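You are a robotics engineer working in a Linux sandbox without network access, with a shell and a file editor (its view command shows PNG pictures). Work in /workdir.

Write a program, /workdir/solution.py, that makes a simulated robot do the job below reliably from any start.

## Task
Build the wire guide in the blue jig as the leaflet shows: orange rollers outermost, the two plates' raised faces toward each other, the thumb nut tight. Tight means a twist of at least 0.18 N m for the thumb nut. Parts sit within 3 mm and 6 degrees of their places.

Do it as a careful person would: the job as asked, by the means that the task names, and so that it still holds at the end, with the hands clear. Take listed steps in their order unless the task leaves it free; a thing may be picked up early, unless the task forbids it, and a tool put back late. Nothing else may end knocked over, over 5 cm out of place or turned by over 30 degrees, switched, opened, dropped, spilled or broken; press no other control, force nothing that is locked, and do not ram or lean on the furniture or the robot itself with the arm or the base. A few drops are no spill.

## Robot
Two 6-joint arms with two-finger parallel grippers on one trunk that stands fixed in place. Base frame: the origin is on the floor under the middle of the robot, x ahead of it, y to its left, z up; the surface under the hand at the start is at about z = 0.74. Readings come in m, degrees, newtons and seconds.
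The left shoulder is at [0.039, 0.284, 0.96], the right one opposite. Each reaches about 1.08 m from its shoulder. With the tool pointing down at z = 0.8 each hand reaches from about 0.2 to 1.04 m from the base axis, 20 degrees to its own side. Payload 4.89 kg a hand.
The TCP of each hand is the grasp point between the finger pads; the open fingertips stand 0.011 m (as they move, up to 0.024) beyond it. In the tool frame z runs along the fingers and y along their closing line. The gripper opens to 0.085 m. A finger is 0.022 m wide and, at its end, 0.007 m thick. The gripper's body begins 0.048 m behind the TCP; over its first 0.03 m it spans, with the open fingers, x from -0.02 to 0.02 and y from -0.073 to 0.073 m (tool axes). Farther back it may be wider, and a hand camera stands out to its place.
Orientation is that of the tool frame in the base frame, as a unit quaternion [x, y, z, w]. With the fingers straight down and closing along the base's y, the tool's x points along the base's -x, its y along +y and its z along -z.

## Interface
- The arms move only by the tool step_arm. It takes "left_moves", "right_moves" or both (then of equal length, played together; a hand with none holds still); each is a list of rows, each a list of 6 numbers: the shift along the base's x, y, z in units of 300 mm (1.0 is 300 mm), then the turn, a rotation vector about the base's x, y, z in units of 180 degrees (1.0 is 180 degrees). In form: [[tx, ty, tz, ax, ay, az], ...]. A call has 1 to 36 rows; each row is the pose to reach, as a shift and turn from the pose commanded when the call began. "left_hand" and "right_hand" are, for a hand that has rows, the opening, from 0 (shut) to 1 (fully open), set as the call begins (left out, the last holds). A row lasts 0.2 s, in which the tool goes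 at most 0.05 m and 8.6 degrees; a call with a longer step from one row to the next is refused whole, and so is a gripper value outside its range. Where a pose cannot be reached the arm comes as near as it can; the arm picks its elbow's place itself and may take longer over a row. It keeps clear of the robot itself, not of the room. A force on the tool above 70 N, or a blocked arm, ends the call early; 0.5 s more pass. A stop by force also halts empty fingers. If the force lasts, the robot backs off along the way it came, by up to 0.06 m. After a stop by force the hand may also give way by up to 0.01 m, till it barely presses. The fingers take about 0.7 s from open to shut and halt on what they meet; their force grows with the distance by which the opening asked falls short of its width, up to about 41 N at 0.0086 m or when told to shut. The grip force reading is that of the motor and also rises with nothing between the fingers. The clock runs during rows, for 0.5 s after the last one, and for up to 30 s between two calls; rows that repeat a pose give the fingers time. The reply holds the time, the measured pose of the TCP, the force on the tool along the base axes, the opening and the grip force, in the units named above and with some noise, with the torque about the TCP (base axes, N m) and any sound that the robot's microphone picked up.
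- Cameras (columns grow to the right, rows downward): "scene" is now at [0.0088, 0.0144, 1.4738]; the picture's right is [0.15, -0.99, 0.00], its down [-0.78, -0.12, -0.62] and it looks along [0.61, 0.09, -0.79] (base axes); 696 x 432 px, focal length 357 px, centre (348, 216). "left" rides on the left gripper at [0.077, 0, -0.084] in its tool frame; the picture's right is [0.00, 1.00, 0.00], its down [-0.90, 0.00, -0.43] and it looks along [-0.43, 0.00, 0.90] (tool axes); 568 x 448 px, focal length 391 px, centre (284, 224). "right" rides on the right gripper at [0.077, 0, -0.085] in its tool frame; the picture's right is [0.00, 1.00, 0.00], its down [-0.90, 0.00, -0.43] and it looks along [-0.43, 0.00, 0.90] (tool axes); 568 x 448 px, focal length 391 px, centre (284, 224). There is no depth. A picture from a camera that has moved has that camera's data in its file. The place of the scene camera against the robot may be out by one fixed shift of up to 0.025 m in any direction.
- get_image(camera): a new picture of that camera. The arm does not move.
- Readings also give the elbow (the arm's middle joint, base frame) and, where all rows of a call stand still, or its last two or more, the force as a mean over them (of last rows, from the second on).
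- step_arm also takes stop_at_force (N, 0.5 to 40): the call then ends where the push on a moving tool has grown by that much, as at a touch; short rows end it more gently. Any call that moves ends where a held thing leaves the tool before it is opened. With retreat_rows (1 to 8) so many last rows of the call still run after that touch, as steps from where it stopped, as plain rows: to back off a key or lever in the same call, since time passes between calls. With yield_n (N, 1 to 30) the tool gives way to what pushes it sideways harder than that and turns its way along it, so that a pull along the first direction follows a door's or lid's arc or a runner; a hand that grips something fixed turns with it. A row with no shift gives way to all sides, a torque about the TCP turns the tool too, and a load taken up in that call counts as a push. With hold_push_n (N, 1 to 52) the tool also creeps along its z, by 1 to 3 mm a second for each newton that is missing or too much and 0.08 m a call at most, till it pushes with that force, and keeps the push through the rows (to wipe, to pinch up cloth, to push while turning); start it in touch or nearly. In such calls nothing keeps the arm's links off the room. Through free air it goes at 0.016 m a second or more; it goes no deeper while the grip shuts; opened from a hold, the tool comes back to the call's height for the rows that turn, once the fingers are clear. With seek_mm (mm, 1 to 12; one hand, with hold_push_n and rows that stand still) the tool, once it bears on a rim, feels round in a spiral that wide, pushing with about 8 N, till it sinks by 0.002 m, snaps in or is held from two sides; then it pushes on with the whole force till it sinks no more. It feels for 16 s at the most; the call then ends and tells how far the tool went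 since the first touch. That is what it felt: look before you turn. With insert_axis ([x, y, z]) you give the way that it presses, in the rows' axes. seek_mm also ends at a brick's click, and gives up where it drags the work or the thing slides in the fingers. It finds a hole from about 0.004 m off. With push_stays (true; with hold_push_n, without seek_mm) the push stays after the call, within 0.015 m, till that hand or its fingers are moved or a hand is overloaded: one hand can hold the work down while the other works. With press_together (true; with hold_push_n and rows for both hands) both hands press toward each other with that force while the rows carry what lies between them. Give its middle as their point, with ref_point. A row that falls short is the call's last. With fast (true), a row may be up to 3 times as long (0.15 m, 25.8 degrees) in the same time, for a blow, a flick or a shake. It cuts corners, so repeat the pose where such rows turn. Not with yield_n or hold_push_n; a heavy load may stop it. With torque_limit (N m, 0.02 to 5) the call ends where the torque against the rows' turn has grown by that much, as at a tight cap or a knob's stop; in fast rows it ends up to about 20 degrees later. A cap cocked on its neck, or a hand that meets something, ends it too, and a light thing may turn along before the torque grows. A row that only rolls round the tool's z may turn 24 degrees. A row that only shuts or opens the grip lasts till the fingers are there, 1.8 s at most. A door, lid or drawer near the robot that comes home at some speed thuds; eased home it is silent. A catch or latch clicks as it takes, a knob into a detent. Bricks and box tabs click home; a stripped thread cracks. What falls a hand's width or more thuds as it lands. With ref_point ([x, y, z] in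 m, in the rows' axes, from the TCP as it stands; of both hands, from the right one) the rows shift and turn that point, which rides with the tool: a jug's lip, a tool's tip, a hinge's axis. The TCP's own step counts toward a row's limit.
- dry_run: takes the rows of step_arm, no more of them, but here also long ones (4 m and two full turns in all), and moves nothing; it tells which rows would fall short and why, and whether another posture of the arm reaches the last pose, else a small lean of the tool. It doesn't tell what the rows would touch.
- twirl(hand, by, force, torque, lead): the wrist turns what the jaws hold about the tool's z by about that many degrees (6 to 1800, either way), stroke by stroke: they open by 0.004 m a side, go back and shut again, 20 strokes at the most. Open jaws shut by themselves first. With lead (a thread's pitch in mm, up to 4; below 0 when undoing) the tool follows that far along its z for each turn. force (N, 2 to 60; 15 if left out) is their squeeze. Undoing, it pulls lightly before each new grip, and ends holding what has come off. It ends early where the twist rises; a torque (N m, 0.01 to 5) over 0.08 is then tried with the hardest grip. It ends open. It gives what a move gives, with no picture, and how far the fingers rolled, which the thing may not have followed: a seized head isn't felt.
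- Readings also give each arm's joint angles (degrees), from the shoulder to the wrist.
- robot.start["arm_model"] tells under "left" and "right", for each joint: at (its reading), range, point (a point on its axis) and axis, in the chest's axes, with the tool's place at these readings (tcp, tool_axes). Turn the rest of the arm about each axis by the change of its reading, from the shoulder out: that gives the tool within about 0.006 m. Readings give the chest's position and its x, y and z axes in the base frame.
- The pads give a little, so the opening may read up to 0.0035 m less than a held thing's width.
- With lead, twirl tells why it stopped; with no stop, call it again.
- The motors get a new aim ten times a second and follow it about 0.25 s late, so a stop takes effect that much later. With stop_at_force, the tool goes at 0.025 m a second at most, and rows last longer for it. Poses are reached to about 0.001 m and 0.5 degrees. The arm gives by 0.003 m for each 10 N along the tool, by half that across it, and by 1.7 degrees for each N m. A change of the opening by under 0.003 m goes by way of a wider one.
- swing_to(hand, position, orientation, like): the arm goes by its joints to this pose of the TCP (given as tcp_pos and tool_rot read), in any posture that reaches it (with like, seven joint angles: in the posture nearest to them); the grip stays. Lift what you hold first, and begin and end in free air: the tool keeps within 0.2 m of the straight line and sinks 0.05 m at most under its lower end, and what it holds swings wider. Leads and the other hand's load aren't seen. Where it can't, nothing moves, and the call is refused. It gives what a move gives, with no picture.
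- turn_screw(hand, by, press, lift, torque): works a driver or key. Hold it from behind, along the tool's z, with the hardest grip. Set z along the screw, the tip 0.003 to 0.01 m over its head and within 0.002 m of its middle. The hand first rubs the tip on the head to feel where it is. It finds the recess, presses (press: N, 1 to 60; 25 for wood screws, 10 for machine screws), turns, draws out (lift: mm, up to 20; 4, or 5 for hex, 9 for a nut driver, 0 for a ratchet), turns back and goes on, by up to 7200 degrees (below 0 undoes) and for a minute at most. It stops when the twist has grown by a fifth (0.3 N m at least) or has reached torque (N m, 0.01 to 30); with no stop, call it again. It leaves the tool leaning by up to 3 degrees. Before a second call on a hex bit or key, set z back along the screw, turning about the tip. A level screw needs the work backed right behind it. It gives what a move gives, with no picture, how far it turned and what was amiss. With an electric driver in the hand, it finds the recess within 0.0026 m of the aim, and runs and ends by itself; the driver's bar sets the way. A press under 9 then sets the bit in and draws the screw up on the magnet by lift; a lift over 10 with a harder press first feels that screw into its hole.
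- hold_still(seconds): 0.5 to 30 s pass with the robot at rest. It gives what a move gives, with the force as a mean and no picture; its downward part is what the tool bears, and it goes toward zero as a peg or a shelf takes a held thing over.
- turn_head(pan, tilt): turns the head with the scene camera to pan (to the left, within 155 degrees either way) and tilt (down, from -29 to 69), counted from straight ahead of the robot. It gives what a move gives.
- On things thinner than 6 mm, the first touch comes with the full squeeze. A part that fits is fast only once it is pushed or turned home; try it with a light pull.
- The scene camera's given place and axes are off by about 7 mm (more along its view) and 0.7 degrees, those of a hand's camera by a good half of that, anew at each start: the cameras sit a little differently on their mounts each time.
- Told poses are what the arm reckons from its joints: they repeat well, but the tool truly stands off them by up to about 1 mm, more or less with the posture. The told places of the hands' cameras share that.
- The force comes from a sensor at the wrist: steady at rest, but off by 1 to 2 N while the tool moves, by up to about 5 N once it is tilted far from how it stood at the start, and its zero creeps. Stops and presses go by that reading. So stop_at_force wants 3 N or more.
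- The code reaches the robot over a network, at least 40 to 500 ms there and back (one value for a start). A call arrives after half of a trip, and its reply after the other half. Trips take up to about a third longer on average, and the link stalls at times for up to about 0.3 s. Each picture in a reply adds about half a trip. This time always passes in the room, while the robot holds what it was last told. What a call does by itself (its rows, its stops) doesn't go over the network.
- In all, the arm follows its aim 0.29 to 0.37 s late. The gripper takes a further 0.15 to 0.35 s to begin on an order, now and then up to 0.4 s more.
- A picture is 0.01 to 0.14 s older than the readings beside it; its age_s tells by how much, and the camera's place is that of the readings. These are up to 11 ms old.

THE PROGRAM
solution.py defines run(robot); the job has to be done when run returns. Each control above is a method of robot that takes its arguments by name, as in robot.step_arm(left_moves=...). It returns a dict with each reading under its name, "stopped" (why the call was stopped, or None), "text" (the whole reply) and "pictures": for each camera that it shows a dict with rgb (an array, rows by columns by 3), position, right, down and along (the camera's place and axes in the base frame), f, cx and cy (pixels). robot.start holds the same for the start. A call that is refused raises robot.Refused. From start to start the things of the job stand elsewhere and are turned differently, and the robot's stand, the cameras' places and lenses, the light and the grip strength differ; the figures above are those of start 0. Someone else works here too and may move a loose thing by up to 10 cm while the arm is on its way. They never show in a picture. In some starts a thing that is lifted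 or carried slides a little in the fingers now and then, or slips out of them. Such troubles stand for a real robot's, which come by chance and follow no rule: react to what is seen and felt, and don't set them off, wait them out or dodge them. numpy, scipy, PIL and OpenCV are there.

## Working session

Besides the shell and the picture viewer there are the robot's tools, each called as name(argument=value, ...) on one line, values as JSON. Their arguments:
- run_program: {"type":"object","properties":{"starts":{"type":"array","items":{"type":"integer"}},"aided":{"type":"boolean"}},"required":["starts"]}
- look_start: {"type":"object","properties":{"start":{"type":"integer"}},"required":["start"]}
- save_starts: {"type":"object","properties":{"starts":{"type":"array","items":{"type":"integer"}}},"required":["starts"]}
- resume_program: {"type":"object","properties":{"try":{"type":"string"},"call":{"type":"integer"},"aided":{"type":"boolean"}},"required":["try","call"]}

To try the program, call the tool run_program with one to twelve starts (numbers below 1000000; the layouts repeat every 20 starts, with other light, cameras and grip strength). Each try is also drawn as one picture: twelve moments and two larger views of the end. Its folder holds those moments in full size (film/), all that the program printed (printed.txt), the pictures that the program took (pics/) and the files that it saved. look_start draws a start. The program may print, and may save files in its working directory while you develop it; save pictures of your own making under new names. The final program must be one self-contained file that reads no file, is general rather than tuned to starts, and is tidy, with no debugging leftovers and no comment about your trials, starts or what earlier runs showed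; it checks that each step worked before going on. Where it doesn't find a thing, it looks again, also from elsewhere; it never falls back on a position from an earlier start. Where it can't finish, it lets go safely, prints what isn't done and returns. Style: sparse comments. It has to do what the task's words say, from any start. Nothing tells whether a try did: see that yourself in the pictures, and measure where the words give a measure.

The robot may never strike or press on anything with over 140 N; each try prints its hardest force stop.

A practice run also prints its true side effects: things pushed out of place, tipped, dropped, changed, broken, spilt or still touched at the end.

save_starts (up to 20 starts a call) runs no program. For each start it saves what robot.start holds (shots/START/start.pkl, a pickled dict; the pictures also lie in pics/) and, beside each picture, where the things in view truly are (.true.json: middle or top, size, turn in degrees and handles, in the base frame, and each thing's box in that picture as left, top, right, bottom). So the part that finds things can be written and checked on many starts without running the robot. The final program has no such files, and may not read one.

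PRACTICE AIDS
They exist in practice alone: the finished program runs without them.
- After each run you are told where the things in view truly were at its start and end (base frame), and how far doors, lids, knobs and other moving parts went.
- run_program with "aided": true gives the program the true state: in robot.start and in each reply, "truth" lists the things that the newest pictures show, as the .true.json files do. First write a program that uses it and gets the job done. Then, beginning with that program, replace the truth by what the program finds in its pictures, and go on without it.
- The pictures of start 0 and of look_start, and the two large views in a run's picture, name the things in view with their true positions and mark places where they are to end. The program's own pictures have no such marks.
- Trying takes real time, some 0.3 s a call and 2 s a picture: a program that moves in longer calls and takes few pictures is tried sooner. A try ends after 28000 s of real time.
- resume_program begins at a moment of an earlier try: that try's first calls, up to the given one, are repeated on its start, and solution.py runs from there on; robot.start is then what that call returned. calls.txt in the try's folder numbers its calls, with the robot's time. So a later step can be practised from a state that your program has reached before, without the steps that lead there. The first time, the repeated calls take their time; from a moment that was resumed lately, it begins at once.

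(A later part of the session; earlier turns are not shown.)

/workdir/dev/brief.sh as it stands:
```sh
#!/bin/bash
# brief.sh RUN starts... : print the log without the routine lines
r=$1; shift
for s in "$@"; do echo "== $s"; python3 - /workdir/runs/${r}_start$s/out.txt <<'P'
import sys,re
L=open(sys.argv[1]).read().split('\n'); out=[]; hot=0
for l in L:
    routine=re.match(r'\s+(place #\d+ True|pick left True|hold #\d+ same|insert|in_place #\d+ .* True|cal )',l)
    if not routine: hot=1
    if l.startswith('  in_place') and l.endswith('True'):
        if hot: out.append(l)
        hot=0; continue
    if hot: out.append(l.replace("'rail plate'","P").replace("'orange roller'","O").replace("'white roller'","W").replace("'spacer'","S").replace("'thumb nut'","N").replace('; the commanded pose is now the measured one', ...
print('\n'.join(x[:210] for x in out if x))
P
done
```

```bash
cd /workdir && cat src/h_job.py
```

```text
# ---------------------------------------------------------------- the job

class Job(Cell):
    def goal(self, step):
        return self.jig.T @ flat(step.x * MM, 0, step.z * MM) @ (FLIP if step.flipped else np.eye(4))

    def choose_grasp(self, hand, part, grasps):
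        """The grasp in reach with the most room on both sides of the fingers, and the opening for it."""
        things, options = self.things(part), []
        for grasp in grasps:
            if not hand.near_enough(grasp.T):
                continue
            for slack in (14, 8, 5):
                opening = grasp.width + slack * MM
                gap, above = gaps([grasp.T, raised(grasp.T, 5 * MM)], hand.points(opening), things) / MM
                if gap > 0.4 and above > 1.5:
                    awkward = abs(hand_yaw(grasp.T) + 45 * hand.sign) / 100
                    options.append((min(above, slack / 2, 6) - grasp.cost - awkward, grasp, opening))
                    if above > slack / 2:
                        break
        options.sort(key=lambda option: -option[0])
        return next((option[1:] for option in options[:12] + options[12:300:8] if self.reaches(hand, option[1].T)), None)

    def pick(self, hand, part, grasp, opening):
        """Takes the part. Returns False if it turned out to lie otherwise than listed."""
        if not hand.calibrated:
            self.calibrate(hand, self.stand)
        G, before = grasp.T, part.T
        above = part.hull[:, 2].max() - apply(G, hand.points(opening))[:, 2].min() + (0.022 if part.slot is None else 0.032)
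        self.travel(hand, raised(G, above), opening)
        if not self.check_place(hand.look(), part):
            part.sure = False
            return False
        G = part.T @ inv(before) @ G
        if gaps([raised(G, 2 * MM)], hand.points(opening), self.things(part))[0] < 0.5 * MM:
            return False
        hand.move(raised(G, above - 0.012), step=0.01)
        hand.feel(G, 4 * MM, 6)
        if hand.T[2, 3] - G[2, 3] > 2 * MM:
            raise Trouble(f'the fingers met something on the way to the {part.kind.name}')
        if not hand.take(part, G, grasp.width):
            hand.release(opening)
            raise Trouble(f'the fingers missed the {part.kind.name}')
        hand.move(raised(hand.T, 0.025), step=0.008)
        return True

    def check_hold(self, hand):
        """Sees whether the part has slid in the fingers, and takes that into account."""
        part, view, look = hand.part, [hand.look()], dict(margin=2)
        still = fit(view, part.model, part.T, [0.3, 0.3, 0.3, 0, 0, 0], **look)
        slid = fit(view, part.model, part.T, [0, 0, 6, 0, 0, 0], **look)
        if part.kind is PLATE or slid.share < 0.4:
            slid = fit(view, part.model, slid.T, [3, 0, 3, 0, 4, 0], hand.T[:3, :3], **look)
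        shift = np.abs(apply(slid.T, part.model.hull) - part.hull).max() * (slid.merit > 0.9 * still.merit)
        if max(still.share, slid.share) < 0.35 or shift > 0.025:
            raise Trouble(f'the {part.kind.name} sits askew in the fingers')
        if shift > 1.5 * MM:
            part.T, hand.held = slid.T, inv(hand.T) @ slid.T

    def free_places(self, part):
        """Places on the open table that both hands reach, nearest first."""
        grid = np.array([(x, y, TABLE) for x in np.arange(0.3, 0.76, 0.03) for y in np.arange(-0.25, 0.5, 0.03)])
        grid = np.array([p for p in grid if self.on_table(p, 0.09) and np.linalg.norm(p[:2] - self.left.base) < 0.8])
        room = np.min([t.model.distance(apply(inv(t.T), grid)) for t in self.things(part)], axis=0)
        room -= np.linalg.norm(part.model.hull - part.model.middle, axis=1).max()
        cost = np.linalg.norm(grid - part.centre, axis=1) - 8 * np.minimum(room, 0.06)
        return grid[np.argsort(cost)][room[np.argsort(cost)] > 0.015]

    def landing(self, hand, upright):
        """A pose of the hand in which the held part rests on the table, or a pin stands in the axle stand."""
        part, kind, axis = hand.part, hand.part.kind, DOWN[:3, :3] @ hand.held[:3, 2]
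        if upright:
            turns = [] if abs(axis[1]) > 0.2 else [0] if kind in (BOLT, NUT) else [0, 180]
        else:
            turns = [] if abs(axis[1]) > 0.98 or kind is PLATE else [90, -90]
        leans = wrap(np.degrees(np.arctan2(axis[0], axis[2])) + np.array(turns))
        leans = [lean for lean in leans if FLATTEST - 7 < lean < STEEPEST + 4] + ([] if upright else [0])
        if upright and kind is PIN:
            taken = [t.slot[0, 3] / MM for t in self.parts(PIN) if t.slot is not None]
            places = [apply(self.stand.T, (x * MM, 0, 4 * MM)) for x in STAND_HOLES if not np.isclose(x, taken).any()]
            places.sort(key=lambda place: np.linalg.norm(place[:2] - self.left.base))
        else:
            places = self.free_places(part)[:40:2]
        points, things = hand_points(round(hand.width + 10 * MM, 3)), self.things(part)
        for lean in leans:
            options = []
            for rank, place in enumerate(places):
                outward = np.degrees(np.arctan2(*(place[:2] - hand.base)[::-1]))
                # A flat hand must lie across the arm, or the wrist would come down on the table.
                yaws = [outward + side + d for side in (90, -90) for d in range(-30, 31, 10)] if lean < -35 else range(-120, 121, 20)
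                for yaw in yaws:
                    P = hand_pose((0, 0, 0), yaw, lean)
                    T = P @ hand.held
                    lowest = min(apply(T, part.model.hull)[:, 2].min(), np.inf if upright else apply(P, points)[:, 2].min())
                    P[:3, 3] = place - (*apply(T, part.model.middle)[:2], lowest)
                    foot_astray = 0 if upright else abs(np.degrees(np.arctan2(-T[1, 2], -T[0, 2])) + 30) / 40
                    if hand.near_enough(P):
                        options.append((rank / 2 + foot_astray + abs(wrap(yaw - hand_yaw(hand.T))) / 90, P))
            for _, P in sorted(options, key=lambda option: option[0])[:200]:
                if (gaps([raised(P, 5 * MM), raised(P, 0.012)], points, things) > (2.5 * MM, 8 * MM)).all() and self.reaches(hand, P):
                    return P
        return None

    def set_down(self, hand):
        """Stands the held part up if it can, else lays it down; failing that, lowers it where it is."""
        part, P = hand.part, self.landing(hand, True)
        upright = P is not None
        racked = upright and part.kind is PIN
        P = P if upright else self.landing(hand, False)
        if P is None:
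            P = raised(hand.T, TABLE - part.hull[:, 2].min())
        else:
            self.travel(hand, raised(P, 0.028 if racked else 0.014))
        hand.feel(raised(P, -5 * MM), 2 * MM, 4)
        short = hand.T[2, 3] - P[2, 3]
        if racked and short > 8 * MM:
            hand.play([hand.T] * 2, hold_push_n=6, seek_mm=4, insert_axis=[0, 0, -1])
            short = hand.T[2, 3] - P[2, 3]
        hand.release(hand.width + 10 * MM)
        hand.move(raised(hand.T, 0.05), step=0.012)
        part.T, part.sure = settled(part.kind, raised(part.T, -short)), upright and short < 8 * MM
        if racked and not part.sure:
            raise Trouble('the pin did not go into the axle stand')
        if racked:
            part.slot = flat(min(STAND_HOLES, key=lambda x: abs(x * MM - apply(inv(self.stand.T), part.centre)[0])) * MM, 0, 4 * MM)
            self.move_stand(self.stand.T)

    def rearrange(self, part, clear_round=True):
        """Stands a fallen part up, or takes it to where the left hand can do more with it, or moves what is in the way."""
        if not part.sure:
            return self.make_sure(part.kind)
        tilt = tilt_of(right_way_up(part))
        on_end = abs(tilt - 90) > (35 if part.kind is PLATE else 75)
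        choices = [(self.left, turning_grasps(part))] if tilt > 15 and part.kind is not PLATE else []
        for hand in (self.left, self.right):
            choices.append((hand, standing_grasps(part, (0, 12, 24, -15), (0, -5, 5)) if on_end else lying_grasps(part)))
        for hand, grasps in choices:
            if choice := self.choose_grasp(hand, part, grasps):
                return self.pick(hand, part, *choice) and self.set_down(hand)
        neighbours = [t for t in self.near(part.centre, 0.06, part) if t in self.loose and t.slot is None]
        if not (clear_round and neighbours):
            raise Trouble(f'neither hand can get at the {part.kind.name}')
        self.rearrange(min(neighbours, key=lambda t: t.model.distance(apply(inv(t.T), part.centre))), False)

    def turn_over(self, plate):
        """The left hand holds the plate up on end; the right one takes it by its other face and lays it down."""
        left, right = self.left, self.right
        self.travel(left, hand_pose((0.5, 0, TABLE + 0.18), 90, PASSING_LEAN - 90))
        self.check_hold(left)
        grasps = [grasp for grasp in standing_grasps(plate, [PASSING_LEAN], up=(0, -1, 0))
                  if grasp.T[2, 2] < 0 and abs(grasp.T[2, 3] - left.T[2, 3]) > 0.028]
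        G, width, _ = min(grasps, key=lambda grasp: grasp.cost)
        right.move(pose((0, -0.05, 0)) @ G, opening=0.052)
        right.move(G, step=0.008)
        holder, free = (right, left) if right.take(plate, G, width) else (left, right)
        free.release(0.052)
        free.move(pose((0, 0.07 * free.sign, 0)) @ free.T, step=0.015)
        self.set_down(holder)

    def fetch(self, step):
        """Works toward having the step's part in the left hand, and tells whether it is there."""
        self.make_sure(step.kind)
        if self.lacks(step.kind):
            raise Trouble(f'one {step.kind.name} is missing')
        wrong_face = lambda t: t.kind is PLATE and (t.T[2, 2] < 0) != step.flipped
        part = min(self.parts(step.kind), key=lambda t: (wrong_face(t), t.slot is not None, np.linalg.norm(t.centre - self.jig.centre)))
        part.T, turn_over = right_way_up(part), wrong_face(part)
        leans = [PASSING_LEAN] if turn_over else (0, 10, 18, 26) if step.kind in (PIN, BOLT) else [0]
        ready = abs(tilt_of(part.T) - 90) > 35 if step.kind is PLATE else tilt_of(part.T) < 15
        choice = ready and self.choose_grasp(self.left, part, standing_grasps(part, leans))
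        if not choice:
            self.rearrange(part)
        elif self.pick(self.left, part, *choice) and turn_over:
            self.turn_over(part)
        return self.left.part is not None

    def seat(self, step):
        """The step's goal, spun so that the fingers hold the part across the jig or wherever they have room."""
        hand, goal = self.left, self.goal(step)
        goals = [goal @ flat(0, 0, 0, spin) for spin in range(0, 360, {PLATE: 360, BOLT: 90}.get(step.kind, 2))]
        wish = wrap(2 * (yaw_of(goal) + 90)) / 2 - 90 * (step.kind is not BOLT)
        goals.sort(key=lambda T: abs(hand_yaw(T @ inv(hand.held)) - wish))
        points, things = hand_points(round(hand.width + 8 * MM, 3)), self.things(hand.part)
        for T in goals:
            P = T @ inv(hand.held)
            if gaps([raised(P, 2 * MM)], points, things)[0] > 2 * MM and hand.reaches(P):
                return T
        raise Trouble(f'the hand has no room at the place of the {step.name}')

    def insert(self, step):
        """Lowers the held part into its place until it is felt to be home."""
        hand, goal = self.left, self.seat(step)
        aim = lambda dz: raised(goal @ inv(hand.held), dz * MM)
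        short = lambda: (hand.T[2, 3] - aim(0)[2, 3]) / MM
        force = 5 if step.kind is NUT else 12
        self.travel(hand, aim(step.entry + 22))
        for _ in range(3):
            self.check_hold(hand)
            hand.move(aim(step.entry + 5), step=4 * MM)
            hand.feel(aim(-7), 3 * MM, force)
            if short() > 1.5:
                self.check_hold(hand)
            if short() > 1.5:
                hand.play([hand.T] * 2, hold_push_n=force, seek_mm=3, insert_axis=[0, 0, -1])
            if short() < (10 if step.kind in (ORANGE, WHITE, SPACER) else 1.8):
                return
            hand.move(raised(hand.T, (step.entry + 22 - short()) * MM), step=6 * MM)
        raise Trouble(f'the {step.name} does not go in')

    def in_place(self, step, views=()):
        """Whether the step's part is seen in its place; a pin or the bolt must be seen there from two sides."""
        goal, model, thin = self.goal(step), step.kind.model, step.kind in (PIN, BOLT)
        spread = [0.7, 0.7, 3 if step.kind is NUT else 0.5, 1.5 * thin, 1.5 * thin, 0.3]
        enough = 0.45 if step.kind is PIN else 0.55
        seen = lambda view: view and fit([view], model, goal, spread, others=self.built[:STEPS.index(step)]).share > enough
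        yaws = (-10, -80) if hand_yaw(self.left.T) < -45 else (-80, -10)
        views = chain(views, (self.look_at(self.left, apply(goal, model.middle), yaw, 0, 0.09) for yaw in yaws))
        return all(map(seen, islice(views, 2))) if thin else any(map(seen, views))

    def put(self, step):
        hand, part = self.left, self.left.part
        self.insert(step)
        hand.release(hand.width + 8 * MM)
        part.T = self.goal(step)
        hand.move(raised(hand.T, 0.045), step=0.01)
        if not self.in_place(step, [hand.look()]):
            raise Trouble(f'the {step.name} is not seen in its place')
        self.loose.remove(part)
        self.built.append(part)

    def tighten(self):
        """Runs the nut down until the twist has risen and it is seen to bear on the plate."""
        hand, nut = self.left, self.built[-1]
        seat = self.goal(STEPS[-1]._replace(z=NUT_SEAT))
        choice = self.choose_grasp(hand, nut, standing_grasps(nut, [0]))
        if not choice:
            raise Trouble('the hand has no room at the thumb nut')
        self.travel(hand, raised(choice[0].T, 0.03), choice[1])
        hand.feel(choice[0].T, 4 * MM, 6)
        for torque in NUT_TORQUES:
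            stopped = hand.read(self.robot.twirl(hand='left', by=1800, force=15, torque=torque, lead=THREAD_PITCH))
            found = fit([hand.look()], NUT.model, nut.T, [0.5, 0.5, 3, 0, 0, 0], margin=4)
            if found.share < 0.45:
                break
            nut.T = found.T
            if 'torque asked for' in (stopped or '') and nut.T[2, 3] - seat[2, 3] < 3 * MM:
                return hand.move(raised(hand.T, 0.05), step=0.01)
        self.loose.append(self.built.pop())
        raise Trouble('the thumb nut does not run down tight')

    def take_stock(self, wide):
        """Frees the hands and finds out anew how things stand."""
        for hand in (self.left, self.right):
            if hand.part:
                self.set_down(hand)
        if len(self.built) == 1 and not self.in_place(STEPS[0]):
            self.built.clear()
        views = self.survey(wide)
        for step in STEPS[len(self.built):][:1]:
            self.make_sure(step.kind)
            if (self.lacks(step.kind) or step.kind is NUT) and self.in_place(step):
                self.built.append(Thing(step.kind, self.goal(step)))
                self.loose = [part for part in self.loose if self.needed(part.kind)]
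            if self.lacks(step.kind):
                self.search(step.kind, views, self.left.way + self.right.way)

    def build(self):
        for hand in (self.left, self.right):
            hand.move(raised(hand.T, max(0.0, HIGH - hand.T[2, 3])))
        troubles, known = 0, False
        for _ in range(80):
            try:
                if not known:
                    self.take_stock(wide=troubles > 1)
                    known = True
                if len(self.built) == len(STEPS):
                    return self.tighten()
                step = STEPS[len(self.built)]
                if self.fetch(step):
                    self.put(step)
                    troubles = 0
            except (Trouble, self.robot.Refused) as trouble:
                troubles, known = troubles + 1, False
                if troubles > 5:
                    raise Failure(trouble)
                print(f'Looking again: {trouble}.')
        raise Failure('too many tries')

    def withdraw(self):
        for hand in (self.left, self.right):
            if hand.part:
                with suppress(Trouble):
                    self.set_down(hand)
            self.park(hand)


def run(robot):
    job = Job(robot)
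    try:
        job.build()
        print('The wire guide is built and the thumb nut is tight.')
    except Exception as why:
        missing = [step.name for step in STEPS[len(job.built):]] + ['tightening']
        print(f'Stopped: {why}. Not done: {", ".join(missing)}.')
    try:
        job.withdraw()
    except (Trouble, robot.Refused) as why:
        print(f'The hands could not be taken clear: {why}.')
```

```bash
cd /workdir && cat src/z_dev.py; dev/brief.sh 022 15 16 19
```

```text
# ================================================================ dev harness
import pickle, time, traceback, sys
LOG, OUT = [], []
_print = print
def print(*a):
    OUT.append(' '.join(str(x) for x in a))
_run = run
def _names(ts): return [(t.kind.name, t.T.copy(), t.sure) for t in ts]
def _caller():
    f = sys._getframe(2); n = []
    while f:
        if f.f_code.co_name in ('survey', 'find_stand', 'calibrate', 'examine', 'pick', 'check_hold', 'in_place', 'put', 'tighten', 'set_down'): n.append(f.f_code.co_name)
        f = f.f_back
    return n[0] if n else '?'
def run(robot):
    S = dict(job=None, truth=[], t0=time.time())
    init = Job.__init__
    def job_init(self, r):
        init(self, r); S['job'] = self
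    Job.__init__ = job_init
    def look(self):
        r = robot.get_image(camera=self.side); pic = r['pictures'][self.side]; j = S['job']
        S['truth'] = r.get('truth') or []
        small = dict(pic); small['rgb'] = cv2.imencode('.png', np.ascontiguousarray(pic['rgb']))[1]
        LOG.append(dict(tag=_caller(), pic=small, tool=self.T, mount=self.mount, opening=self.opening, side=self.side, truth=S['truth'], step=len(j.built),
                        things=_names(j.things()), held=(self.part.kind.name, self.held) if self.part else None))
        return View(pic, self.T, self.mount, self.opening)
    Hand.look = look
    TRUE = {'bolt': 'square head bolt'}
    def err(t):
        c = [u for u in S['truth'] if u['name'] == TRUE.get(t.kind.name, t.kind.name)]
        if not c: return f'{t.kind.name} {t.centre.round(3)} tilt {tilt_of(t.T):.0f}'
        u = min(c, key=lambda u: np.linalg.norm(t.centre - u['centre']))
        return f"{t.kind.name} {t.centre.round(3)} tilt {tilt_of(t.T):.0f}/{u['tilt']} err {((t.centre - u['centre']) * 1000).round(1)}"
    def wrap_method(cls, name, after=None, before=None):
        f = getattr(cls, name)
        def g(self, *a, **k):
            if before: before(self, *a, **k)
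            r = f(self, *a, **k)
            if after: after(self, r, *a, **k)
            return r
        setattr(cls, name, g)
    wrap_method(Cell, 'calibrate', lambda j, r, h, t: print(f'  cal {h.side} #{len(LOG)}', r[0][:3, 3].round(4), round(yaw_of(r[0]), 2), len(r[1])))
    wrap_method(Cell, 'survey', lambda j, r, k: print(f'  survey #{len(LOG)}', k, [f"{t.kind.name}{'' if t.sure else '? ' + str(t.centre.round(3))}" if t.slot is None else round(t.slot[0, 3] / MM) for t in j.loose]))
    wrap_method(Cell, 'examine', lambda j, r, k, p: print(f'  examine #{len(LOG)}', k.name, p.round(3), r and err(r)))
    wrap_method(Cell, 'check_place', lambda j, r, v, t: print(f'  place #{len(LOG)}', r, err(t)))
    wrap_method(Job, 'pick', lambda j, r, h, t, g, o: print(f'  pick {h.side} {r} yaw {hand_yaw(g.T):.0f} lean {np.degrees(np.arcsin(-g.T[2, 0])):.0f} slack {(o - g.width) * 1000:.0f} width {h.opening * 1000:.1f}'))
    def hold_before(j, h): S['held'] = h.held
    wrap_method(Job, 'check_hold', lambda j, r, h: print(f'  hold #{len(LOG)}', 'same' if h.held is S['held'] else 'SLID ' + str(((h.held - S['held'])[:3, 3] * 1000).round(1)), err(h.part)), hold_before)
    wrap_method(Job, 'insert', lambda j, r, s: print(f'  insert {s.name}: short {(j.left.part.T[2, 3] - j.goal(s)[2, 3]) * 1000:.1f} side {((j.left.part.T[:2, 3] - j.goal(s)[:2, 3]) * 1000).round(1)} t={S["t"]:.0f} real={time.time() - S["t0"]:.0f}'))
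    wrap_method(Job, 'in_place', lambda j, r, s, *a: print(f'  in_place #{len(LOG)} {s.name} {r}'))
    wrap_method(Job, 'set_down', lambda j, r, h: print(f'  set down {h.side} at {h.T[:3, 3].round(3)} yaw {hand_yaw(h.T):.0f} lean {np.degrees(np.arcsin(-h.T[2, 0])):.0f}'))
    def read_before(h, reply):
        S['t'] = reply.get('t', 0)
        extra = [l for l in reply['text'].split('\n') if not l.startswith(('t:', 'left', 'right', 'chest', 'head', 'stopped', 'truth'))]
        stop = reply['stopped']
        if reply is not robot.start and (extra or (stop and 'changed by as much' not in stop)): print('    >', stop, str(extra)[:300])
    wrap_method(Hand, 'read', None, read_before)
    def reaches(self, T):
        above = raised(T, 0.06)
        poses = along([self.T, *self.upright(self.T), *self.upright(above), above], 0.3, 25) + [T]
        text = robot.dry_run(**self.rows(poses))['text']
        if 'every row is in reach' not in text and S.get('dry') != len(LOG):
            S['dry'] = len(LOG); print('    dry', self.side, len(poses), self.T[:3, 3].round(2), round(hand_yaw(self.T)), T[:3, 3].round(2), round(hand_yaw(T)), repr(text[:420]))
        return 'every row is in reach' in text
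    Hand.reaches = reaches
    if DROPS:
        rng = np.random.default_rng(int(abs(robot.start['pictures']['left']['rgb'].astype(int).sum())) + SEED); done = set()
        def drop(j, step):
            h = j.left
            if step.name in done or not any(step.name.startswith(d) for d in DROPS): return
            done.add(step.name)
            if rng.random() > DROP_CHANCE: return
            goal = raised(j.seat(step) @ inv(h.held), (step.entry + 22) * MM)
            f = rng.uniform(*DROP_AT); mid = between(h.T, goal, 0.002)
            T = mid[min(len(mid) - 1, int(f * len(mid)))]; T = raised(T, max(h.T[2, 3], goal[2, 3]) - T[2, 3] + rng.uniform(0, 0.02))
            T = T @ pose(rot=turn('y', rng.uniform(*DROP_TILT) * (0.3 if step.kind is PLATE else 1)))
            while gaps([T], h.points(0.085), j.things(h.part))[0] < 0.01: T = raised(T, 0.005)
            if not h.reaches(T): return
            j.travel(h, T); print('  DROP', step.name, round(f, 2), h.part.centre.round(3), round(tilt_of(h.part.T)))
            w = h.way; h.part = None
            d = (goal[:3, 3] - h.T[:3, 3]) * (1, 1, 0); d *= min(1, 0.1 / np.linalg.norm(d)) * (rng.random() < 0.7)
            h.play([pose(d * s + (0, 0, 0.02 * s)) @ h.T for s in (0.1, 0.35, 0.7, 1)], h.width + 0.02); h.grip(0); h.way = w
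            raise Trouble('dropped on purpose')
        wrap_method(Job, 'insert', None, drop)
    if not TWIRL:
        Job.tighten = lambda j: None
    if FLIPS:
        flipped = set()
        def flip_first(j, step):
            if step.kind is PLATE and step.name not in flipped:
                flipped.add(step.name); j.make_sure(PLATE)
                plate = [p for p in j.parts(PLATE) if (p.T[2, 2] < 0) == step.flipped][0]
                choice = j.choose_grasp(j.left, plate, standing_grasps(plate, [PASSING_LEAN]))
                if choice and j.pick(j.left, plate, *choice):
                    print('  FLIP on purpose'); j.turn_over(plate)
        wrap_method(Job, 'fetch', None, flip_first)
    wrap_method(Hand, 'take', lambda h, r, t, G, w: h.side == 'right' and print(f'  take right {r} {h.opening * 1000:.1f} of {w * 1000:.1f} at {h.T[:3, 3].round(3)}'))
    if LAST:
        def enough(j, step):
            if len(j.built) >= LAST: raise Failure('enough')
        wrap_method(Job, 'fetch', None, enough)
    _build = Job.build
    def build(j):
        try: _build(j)
        except Failure: raise
        except Exception:
            print(traceback.format_exc()); _print('CRASH'); raise
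    Job.build = build
    try:
        _run(robot)
    except Exception:
        print(traceback.format_exc())
    pickle.dump(LOG, open('log.pkl', 'wb'))
    open('out.txt', 'w').write('\n'.join(OUT) + '\n')
    _print(OUT[-1][-400:])
== 15
  survey #11 False [-80, -40, 0, 40, 80, 'rail plate? [0.628 0.356 0.746]', 'rail plate? [0.547 0.235 0.746]', O, O, S, N, W, W]
  place #12 True bolt [ 0.831 -0.069  0.784] tilt 0/0 err [-0.   0.5  0.8]
  pick left True yaw -17 lean 10 slack 14 width 4.5
  hold #13 same bolt [0.71  0.171 0.809] tilt 0/0 err [-0.1  0.   0.8]
  insert bolt: short 0.6 side [ 0.4 -0.3] t=62 real=88
  in_place #15 bolt True
  examine #19 rail plate [0.628 0.356 0.746] rail plate [0.628 0.357 0.746] tilt 180/180 err [0.7 0.1 0. ]
  examine #23 rail plate [0.547 0.235 0.746] rail plate [0.547 0.235 0.746] tilt 0/0 err [0.  0.2 0. ]
  place #24 True rail plate [0.547 0.235 0.746] tilt 0/0 err [-0.   0.1 -0.3]
  pick left True yaw -90 lean -0 slack 14 width 31.2
  hold #25 same rail plate [0.71 0.13 0.84] tilt 0/0 err [ 0.1  0.3 -0.7]
  insert lower plate: short -0.5 side [ 0.4 -0.3] t=140 real=261
  in_place #26 lower plate True
  DROP pin 3 0.91 [0.718 0.079 0.845] 9
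Looking again: dropped on purpose.
  survey #38 False [40, 80, 'rail plate? [0.628 0.356 0.746]', O, O, S, N, W, W]
  in_place #39 pin 3 False
  examine #43 axle pin [0.732 0.037 0.759] axle pin [0.726 0.046 0.767] tilt 78/102 err [ 0.7 -0.   0.2]
  place #44 True axle pin [0.725 0.046 0.767] tilt 78/102 err [0.3 0.1 0.2]
  pick left True yaw -87 lean 0 slack 14 width 7.5
  set down left at [0.568 0.051 0.816] yaw -40 lean 12
  examine #48 axle pin [0.57  0.049 0.744] axle pin [0.57  0.049 0.744] tilt 90/90 err [ 0.5  0.1 -0.1]
  place #49 True axle pin [0.57  0.049 0.744] tilt 90/90 err [ 1.1  0.3 -0.3]
  pick left True yaw -40 lean 28 slack 14 width 7.5
  set down left at [ 0.825 -0.085  0.831] yaw 75 lean -62
  place #50 True axle pin [ 0.819 -0.108  0.769] tilt 0/180 err [1.1 0.3 0.2]
  pick left True yaw -47 lean 10 slack 14 width 7.5
  hold #51 same axle pin [0.71  0.096 0.815] tilt 0/180 err [-0.7  0.2  0.3]
  insert pin 3: short -0.2 side [ 0.4 -0. ] t=333 real=532
  in_place #53 pin 3 True
    > stopped in row 7 (left hand): the held thing left the tool []
Looking again: the orange roller slipped out.
  survey #69 False ['rail plate? [0.628 0.356 0.746]', O, O, S, N, W, W]
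  place #70 True orange roller [0.85  0.171 0.752] tilt 0/0 err [ 0.6 -0.5  0.1]
  pick left True yaw -48 lean 0 slack 14 width 17.3
  hold #71 same orange roller [0.709 0.075 0.84 ] tilt 0/0 err [ 0.4  0.2 -0.1]
  insert roller 4: short 0.0 side [0.1 0.1] t=451 real=642
  in_place #72 roller 4 True
  DROP spacer 0.93 [0.707 0.158 0.86 ] 9
Looking again: dropped on purpose.
  survey #89 False ['rail plate? [0.628 0.356 0.746]', 'spacer? [0.636 0.203 0.753]', N]
  examine #93 spacer [0.636 0.203 0.753] spacer [0.64  0.203 0.753] tilt 90/90 err [0.3 0.2 0.9]
  place #94 True spacer [0.64  0.203 0.753] tilt 90/90 err [0.1 0.5 1. ]
Looking again: the fingers met something on the way to the spacer.
  survey #110 True ['rail plate? [0.628 0.356 0.746]', 'spacer? [0.639 0.204 0.753]', N]
  examine #114 spacer [0.639 0.204 0.753] spacer [0.64  0.203 0.753] tilt 90/90 err [0.2 0.1 0.9]
  place #115 True spacer [0.64  0.203 0.753] tilt 90/90 err [0.3 0.5 0.9]
Looking again: the fingers met something on the way to the spacer.
  survey #131 True ['rail plate? [0.628 0.356 0.746]', 'spacer? [0.637 0.203 0.753]', N]
  examine #135 spacer [0.637 0.203 0.753] spacer [0.64  0.203 0.753] tilt 90/90 err [0.  0.1 0.9]
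  place #136 True spacer [0.64  0.203 0.753] tilt 90/90 err [0.2 0.4 1. ]
Looking again: the fingers met something on the way to the spacer.
  survey #152 True ['rail plate? [0.628 0.356 0.746]', 'spacer? [0.64  0.204 0.753]', N]
  examine #156 spacer [0.64  0.204 0.753] spacer [0.64  0.203 0.753] tilt 90/90 err [0.1 0.2 0.9]
  place #157 True spacer [0.64  0.204 0.753] tilt 90/90 err [0.  0.9 1. ]
Looking again: the fingers met something on the way to the spacer.
  survey #173 True ['rail plate? [0.628 0.356 0.746]', 'spacer? [0.637 0.203 0.753]', N]
  examine #177 spacer [0.637 0.203 0.753] spacer [0.64  0.203 0.753] tilt 90/90 err [0.1 0.3 0.9]
  place #178 True spacer [0.64  0.204 0.753] tilt 90/90 err [0.3 0.7 0.9]
Stopped: the fingers met something on the way to the spacer. Not done: spacer, upper plate, thumb nut, tightening.
== 16
  survey #11 False [-80, -40, 0, 40, 80, 'rail plate? [0.376 0.255 0.746]', 'rail plate? [0.539 0.396 0.746]', O, 'orange roller? [0.696 0.221 0.752]', 'spacer? [ 0.742 -0.213  0.753]', N, W, W]
  place #12 True bolt [ 0.667 -0.068  0.784] tilt 0/0 err [-0.3 -0.7  0.7]
  pick left True yaw -86 lean 0 slack 14 width 4.4
    > stopped in row 14 (left hand): the held thing left the tool []
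Looking again: the bolt slipped out.
  survey #19 False [-40, 0, 40, 80, 'rail plate? [0.375 0.253 0.746]', 'rail plate? [0.539 0.396 0.746]', O, 'orange roller? [0.697 0.222 0.752]', S, 'thumb nut? [ 0.564 -0.191  0.748]', W, W]
  in_place #20 bolt False
  examine #24 bolt [0.634 0.063 0.793] bolt [0.636 0.062 0.791] tilt 0/0 err [-0.2 -0.7  0.2]
  place #25 True bolt [0.636 0.062 0.791] tilt 0/0 err [-0.2 -0.7  0.2]
  pick left True yaw -40 lean -0 slack 14 width 4.4
  hold #26 same bolt [0.609 0.17  0.809] tilt 0/0 err [-0.1 -0.   0.3]
  insert bolt: short -0.7 side [0.4 0. ] t=135 real=227
  in_place #28 bolt True
  examine #32 rail plate [0.375 0.253 0.746] rail plate [0.378 0.255 0.746] tilt 0/0 err [-0.1 -0.2  0. ]
  examine #36 rail plate [0.539 0.396 0.746] rail plate [0.539 0.395 0.746] tilt 180/180 err [-0.3 -0.6  0. ]
  place #37 True rail plate [0.378 0.255 0.746] tilt 0/0 err [-0.2 -0.2  0.1]
  pick left True yaw -133 lean 0 slack 14 width 31.2
  DROP lower plate 0.86 [0.577 0.146 0.85 ] 3
Looking again: dropped on purpose.
  in_place #39 bolt True
  survey #46 False [-40, 0, 40, 80, 'rail plate? [0.54  0.397 0.746]', 'rail plate? [0.513 0.171 0.746]', O, 'orange roller? [0.696 0.221 0.752]', 'spacer? [ 0.742 -0.213  0.753]', 'thumb nut? [ 0.563 -0.191  0
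  examine #50 rail plate [0.54  0.397 0.746] rail plate [0.539 0.395 0.746] tilt 180/180 err [-0.1 -0.7  0. ]
  examine #54 rail plate [0.513 0.171 0.746] rail plate [0.512 0.169 0.746] tilt 180/180 err [ 0.4 -0.4  0. ]
  place #55 True rail plate [0.512 0.169 0.746] tilt 180/180 err [ 0.3 -0.4  0.2]
  pick left True yaw -65 lean 20 slack 14 width 38.0
  hold #56 same rail plate [ 0.5   -0.022  0.916] tilt 90/90 err [ 0.4 -0.4  0.3]
  take right True 30.8 of 31.2 at [ 0.501 -0.047  0.957]
  set down right at [ 0.383 -0.091  0.821] yaw -80 lean 20
  place #57 True rail plate [ 0.39  -0.131  0.746] tilt 0/0 err [-0.2 -0.3 -0. ]
  pick left True yaw -80 lean 0 slack 14 width 31.2
  hold #58 same rail plate [0.61 0.13 0.84] tilt 0/0 err [-0.5 -0.4  0.4]
  insert lower plate: short 1.1 side [0.4 0. ] t=382 real=569
  in_place #59 lower plate True
  DROP pin 3 0.86 [0.618 0.066 0.845] 8
Looking again: dropped on purpose.
  survey #71 False [40, 80, 'rail plate? [0.539 0.396 0.746]', O, 'orange roller? [0.697 0.222 0.752]', S, 'thumb nut? [ 0.564 -0.191  0.748]', W, 'white roller? [0.471 0.35  0.752]']
  in_place #72 pin 3 False
  examine #76 axle pin [0.712 0.015 0.744] axle pin [0.713 0.013 0.744] tilt 90/90 err [-0.2 -0.7 -0.1]
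  place #77 True axle pin [0.713 0.013 0.744] tilt 90/90 err [ 0.  -0.7 -0.3]
  pick left True yaw 32 lean 28 slack 14 width 8.0
  set down left at [ 0.676 -0.086  0.831] yaw 69 lean -62
  place #78 True axle pin [ 0.669 -0.108  0.769] tilt 0/0 err [-0.3  0.1  0.5]
  pick left True yaw -44 lean 0 slack 14 width 7.6
  hold #79 same axle pin [0.61  0.096 0.815] tilt 0/0 err [ 0.  -0.1  0.2]
  insert pin 3: short 0.3 side [-0.2 -0. ] t=532 real=697
  in_place #81 pin 3 True
  DROP pin 1 0.9 [0.616 0.101 0.845] 2
Looking again: dropped on purpose.
  survey #93 False ['rail plate? [0.539 0.397 0.746]', O, 'orange roller? [0.697 0.222 0.752]', S, N, W, 'white roller? [0.471 0.341 0.752]']
  in_place #94 pin 1 False
  examine #98 axle pin [ 0.675 -0.228  0.76 ] None
  examine #102 axle pin [0.616 0.101 0.76 ] None
Looking again: one axle pin is missing.
  survey #118 True ['rail plate? [0.539 0.395 0.746]', O, 'orange roller? [0.696 0.222 0.752]', 'spacer? [ 0.743 -0.214  0.753]', 'thumb nut? [ 0.564 -0.191  0.748]', 'white roller? [0.532 0.238 0.752]', 'white
  in_place #119 pin 1 False
  examine #127 axle pin [0.556 0.368 0.744] None
  examine #131 axle pin [0.62  0.101 0.793] None
  examine #135 axle pin [ 0.675 -0.228  0.76 ] None
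  examine #139 axle pin [0.616 0.101 0.76 ] None
Looking again: one axle pin is missing.
  survey #155 True ['rail plate? [0.539 0.395 0.746]', O, 'orange roller? [0.696 0.222 0.752]', S, 'thumb nut? [ 0.564 -0.191  0.748]', 'white roller? [0.532 0.238 0.752]', 'white roller? [0.471 0.34  0.752]']
  in_place #156 pin 1 False
  examine #164 axle pin [0.552 0.36  0.744] axle pin [0.482 0.347 0.764] tilt 23/0 err [-127.6  229.2  -17.3]
  place #165 False axle pin [0.482 0.347 0.764] tilt 23/0 err [-127.6  229.2  -17.3]
  pick left False yaw -78 lean 0 slack 14 width 21.6
  examine #169 axle pin [0.482 0.347 0.764] axle pin [0.48  0.35  0.763] tilt 26/0 err [-130.   232.1  -17.8]
  place #170 False axle pin [0.48  0.35  0.763] tilt 26/0 err [-130.   232.1  -17.8]
  pick left False yaw -66 lean 0 slack 14 width 22.0
  examine #174 axle pin [0.48  0.35  0.763] axle pin [0.482 0.348 0.765] tilt 12/0 err [-127.8  229.5  -16.2]
  place #175 False axle pin [0.482 0.348 0.765] tilt 12/0 err [-127.8  229.5  -16.2]
  pick left False yaw 27 lean -1 slack 14 width 21.6
  examine #179 axle pin [0.482 0.348 0.765] None
Looking again: one axle pin is missing.
  survey #195 True ['rail plate? [0.54  0.394 0.746]', O, 'orange roller? [0.696 0.222 0.752]', S, 'thumb nut? [ 0.564 -0.192  0.748]', 'white roller? [0.532 0.238 0.752]', 'white roller? [0.472 0.34  0.752]']
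  in_place #196 pin 1 False
  examine #200 axle pin [0.622 0.105 0.797] None
    dry left 2 [0.62 0.11 0.88] 70 [ 0.83 -0.02  0.94] 70 'left hand would fall short: row 1 (row 1: joint 3 at its end (1 is at the shoulder); short by 0.007 m and 0.0 degrees; another posture of the arm reach
    dry left 3 [ 0.83 -0.02  0.91] 55 [ 0.83 -0.02  0.91] 25 'left hand would fall short: row 2, 3 (row 2: joint 3 at its end (1 is at the shoulder); short by 0.019 m and 10.0 degrees; another posture of the ar
    dry left 3 [ 0.81 -0.01  0.9 ] -45 [ 0.83 -0.02  0.94] -90 'left hand would fall short: row 2 (row 2: joint 3 at its end (1 is at the shoulder); short by 0.006 m and 3.0 degrees; another posture of the arm 
    dry left 4 [ 0.83 -0.02  0.91] -120 [ 0.89 -0.05  1.01] -60 'left hand would fall short: row 1, 2, 3, 4 (row 1: joint 3 at its end (1 is at the shoulder); short by 0.011 m and 3.0 degrees; another posture o
    dry left 3 [ 0.88 -0.03  0.99] -60 [ 0.88 -0.08  1.01] -30 'left hand would fall short: row 2, 3 (row 2: joint 3 at its end (1 is at the shoulder); short by 0.031 m and 10.0 degrees; no clear posture reache
    dry left 2 [ 0.87 -0.08  0.96] -30 [ 0.88 -0.09  1.01] -20 'left hand would fall short: row 1, 2 (row 1: joint 3 at its end (1 is at the shoulder); short by 0.046 m and 6.0 degrees; no clear posture reaches
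  examine #206 axle pin [ 0.826 -0.024  0.822] None
  examine #210 axle pin [ 0.675 -0.228  0.76 ] None
  examine #214 axle pin [0.616 0.101 0.76 ] None
Looking again: one axle pin is missing.
  survey #230 True ['rail plate? [0.54  0.395 0.746]', O, 'orange roller? [0.696 0.222 0.752]', S, 'thumb nut? [ 0.566 -0.188  0.748]', 'white roller? [0.532 0.238 0.752]', 'white roller? [0.473 0.341 0.752]']
  in_place #231 pin 1 False
  examine #239 axle pin [0.563 0.389 0.744] None
  examine #243 axle pin [0.621 0.104 0.797] None
  examine #247 axle pin [ 0.675 -0.228  0.76 ] None
  examine #251 axle pin [0.616 0.101 0.76 ] None
Stopped: one axle pin is missing. Not done: pin 1, roller 4, roller 3, roller 2, roller 1, spacer, upper plate, thumb nut, tightening.
== 19
  survey #11 False [-80, -40, 0, 40, 80, 'rail plate? [0.505 0.257 0.746]', 'rail plate? [0.755 0.367 0.746]', O, O, 'spacer? [ 0.634 -0.09   0.753]', N, W, W]
  place #12 True bolt [ 0.756 -0.045  0.783] tilt 0/0 err [-0.4  0.4  0.4]
  pick left True yaw -82 lean 0 slack 14 width 4.3
  hold #13 same bolt [0.659 0.171 0.809] tilt 0/1 err [-1.  -0.1 -0.5]
  insert bolt: short -0.5 side [0.2 0.1] t=67 real=95
  in_place #15 bolt True
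  examine #19 rail plate [0.505 0.257 0.746] rail plate [0.504 0.256 0.746] tilt 0/0 err [-0.1  0.   0. ]
  examine #23 rail plate [0.755 0.367 0.746] rail plate [0.755 0.365 0.746] tilt 180/180 err [-0.1 -0.2  0. ]
  place #24 True rail plate [0.504 0.256 0.746] tilt 0/0 err [-0.4  0.1 -0.1]
  pick left True yaw -7 lean 0 slack 14 width 31.2
    > stopped in row 16 (left hand): the held thing left the tool []
Looking again: the rail plate slipped out.
  in_place #26 bolt True
  survey #33 False [-40, 0, 40, 80, 'rail plate? [0.755 0.368 0.746]', 'rail plate? [0.593 0.18  0.746]', O, O, 'spacer? [ 0.634 -0.089  0.753]', N, W, W]
  examine #37 rail plate [0.755 0.368 0.746] rail plate [0.755 0.365 0.746] tilt 180/180 err [-0.2 -0.2  0. ]
  examine #41 rail plate [0.593 0.18  0.746] rail plate [0.593 0.179 0.746] tilt 180/180 err [-0.5  0.3  0. ]
Looking again: neither hand can get at the rail plate.
  in_place #43 bolt True
  survey #59 True [-40, 0, 40, 80, 'rail plate? [0.592 0.179 0.746]', 'rail plate? [0.756 0.365 0.746]', O, O, S, N, W, W]
  examine #63 rail plate [0.592 0.179 0.746] rail plate [0.593 0.179 0.746] tilt 180/180 err [-0.5  0.3  0. ]
  examine #67 rail plate [0.756 0.365 0.746] rail plate [0.755 0.365 0.746] tilt 180/180 err [-0.2 -0.3  0. ]
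Looking again: neither hand can get at the rail plate.
  in_place #69 bolt True
  survey #85 True [-40, 0, 40, 80, 'rail plate? [0.593 0.179 0.746]', 'rail plate? [0.756 0.365 0.746]', O, O, S, N, W, W]
  examine #89 rail plate [0.593 0.179 0.746] rail plate [0.593 0.179 0.746] tilt 180/180 err [-0.4  0.3  0. ]
  examine #93 rail plate [0.756 0.365 0.746] rail plate [0.755 0.365 0.746] tilt 180/180 err [-0.1 -0.3  0. ]
Looking again: neither hand can get at the rail plate.
  in_place #95 bolt True
  survey #111 True [-40, 0, 40, 80, 'rail plate? [0.592 0.178 0.746]', 'rail plate? [0.755 0.365 0.746]', O, O, S, 'thumb nut? [0.522 0.116 0.748]', W, W]
  examine #115 rail plate [0.592 0.178 0.746] rail plate [0.593 0.179 0.746] tilt 180/180 err [-0.4  0.3  0. ]
  examine #119 rail plate [0.755 0.365 0.746] rail plate [0.755 0.365 0.746] tilt 180/180 err [-0.2 -0.2  0. ]
Looking again: neither hand can get at the rail plate.
  in_place #121 bolt True
  survey #137 True [-40, 0, 40, 80, 'rail plate? [0.593 0.178 0.746]', 'rail plate? [0.756 0.365 0.746]', O, O, 'spacer? [ 0.633 -0.091  0.753]', N, W, W]
  examine #141 rail plate [0.593 0.178 0.746] rail plate [0.593 0.179 0.746] tilt 180/180 err [-0.3  0.3  0. ]
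  examine #145 rail plate [0.756 0.365 0.746] rail plate [0.755 0.365 0.746] tilt 180/180 err [ 0.  -0.3  0. ]
Stopped: neither hand can get at the rail plate. Not done: lower plate, pin 4, pin 3, pin 2, pin 1, roller 4, roller 3, roller 2, roller 1, spacer, upper plate, thumb nut, tightening.
```

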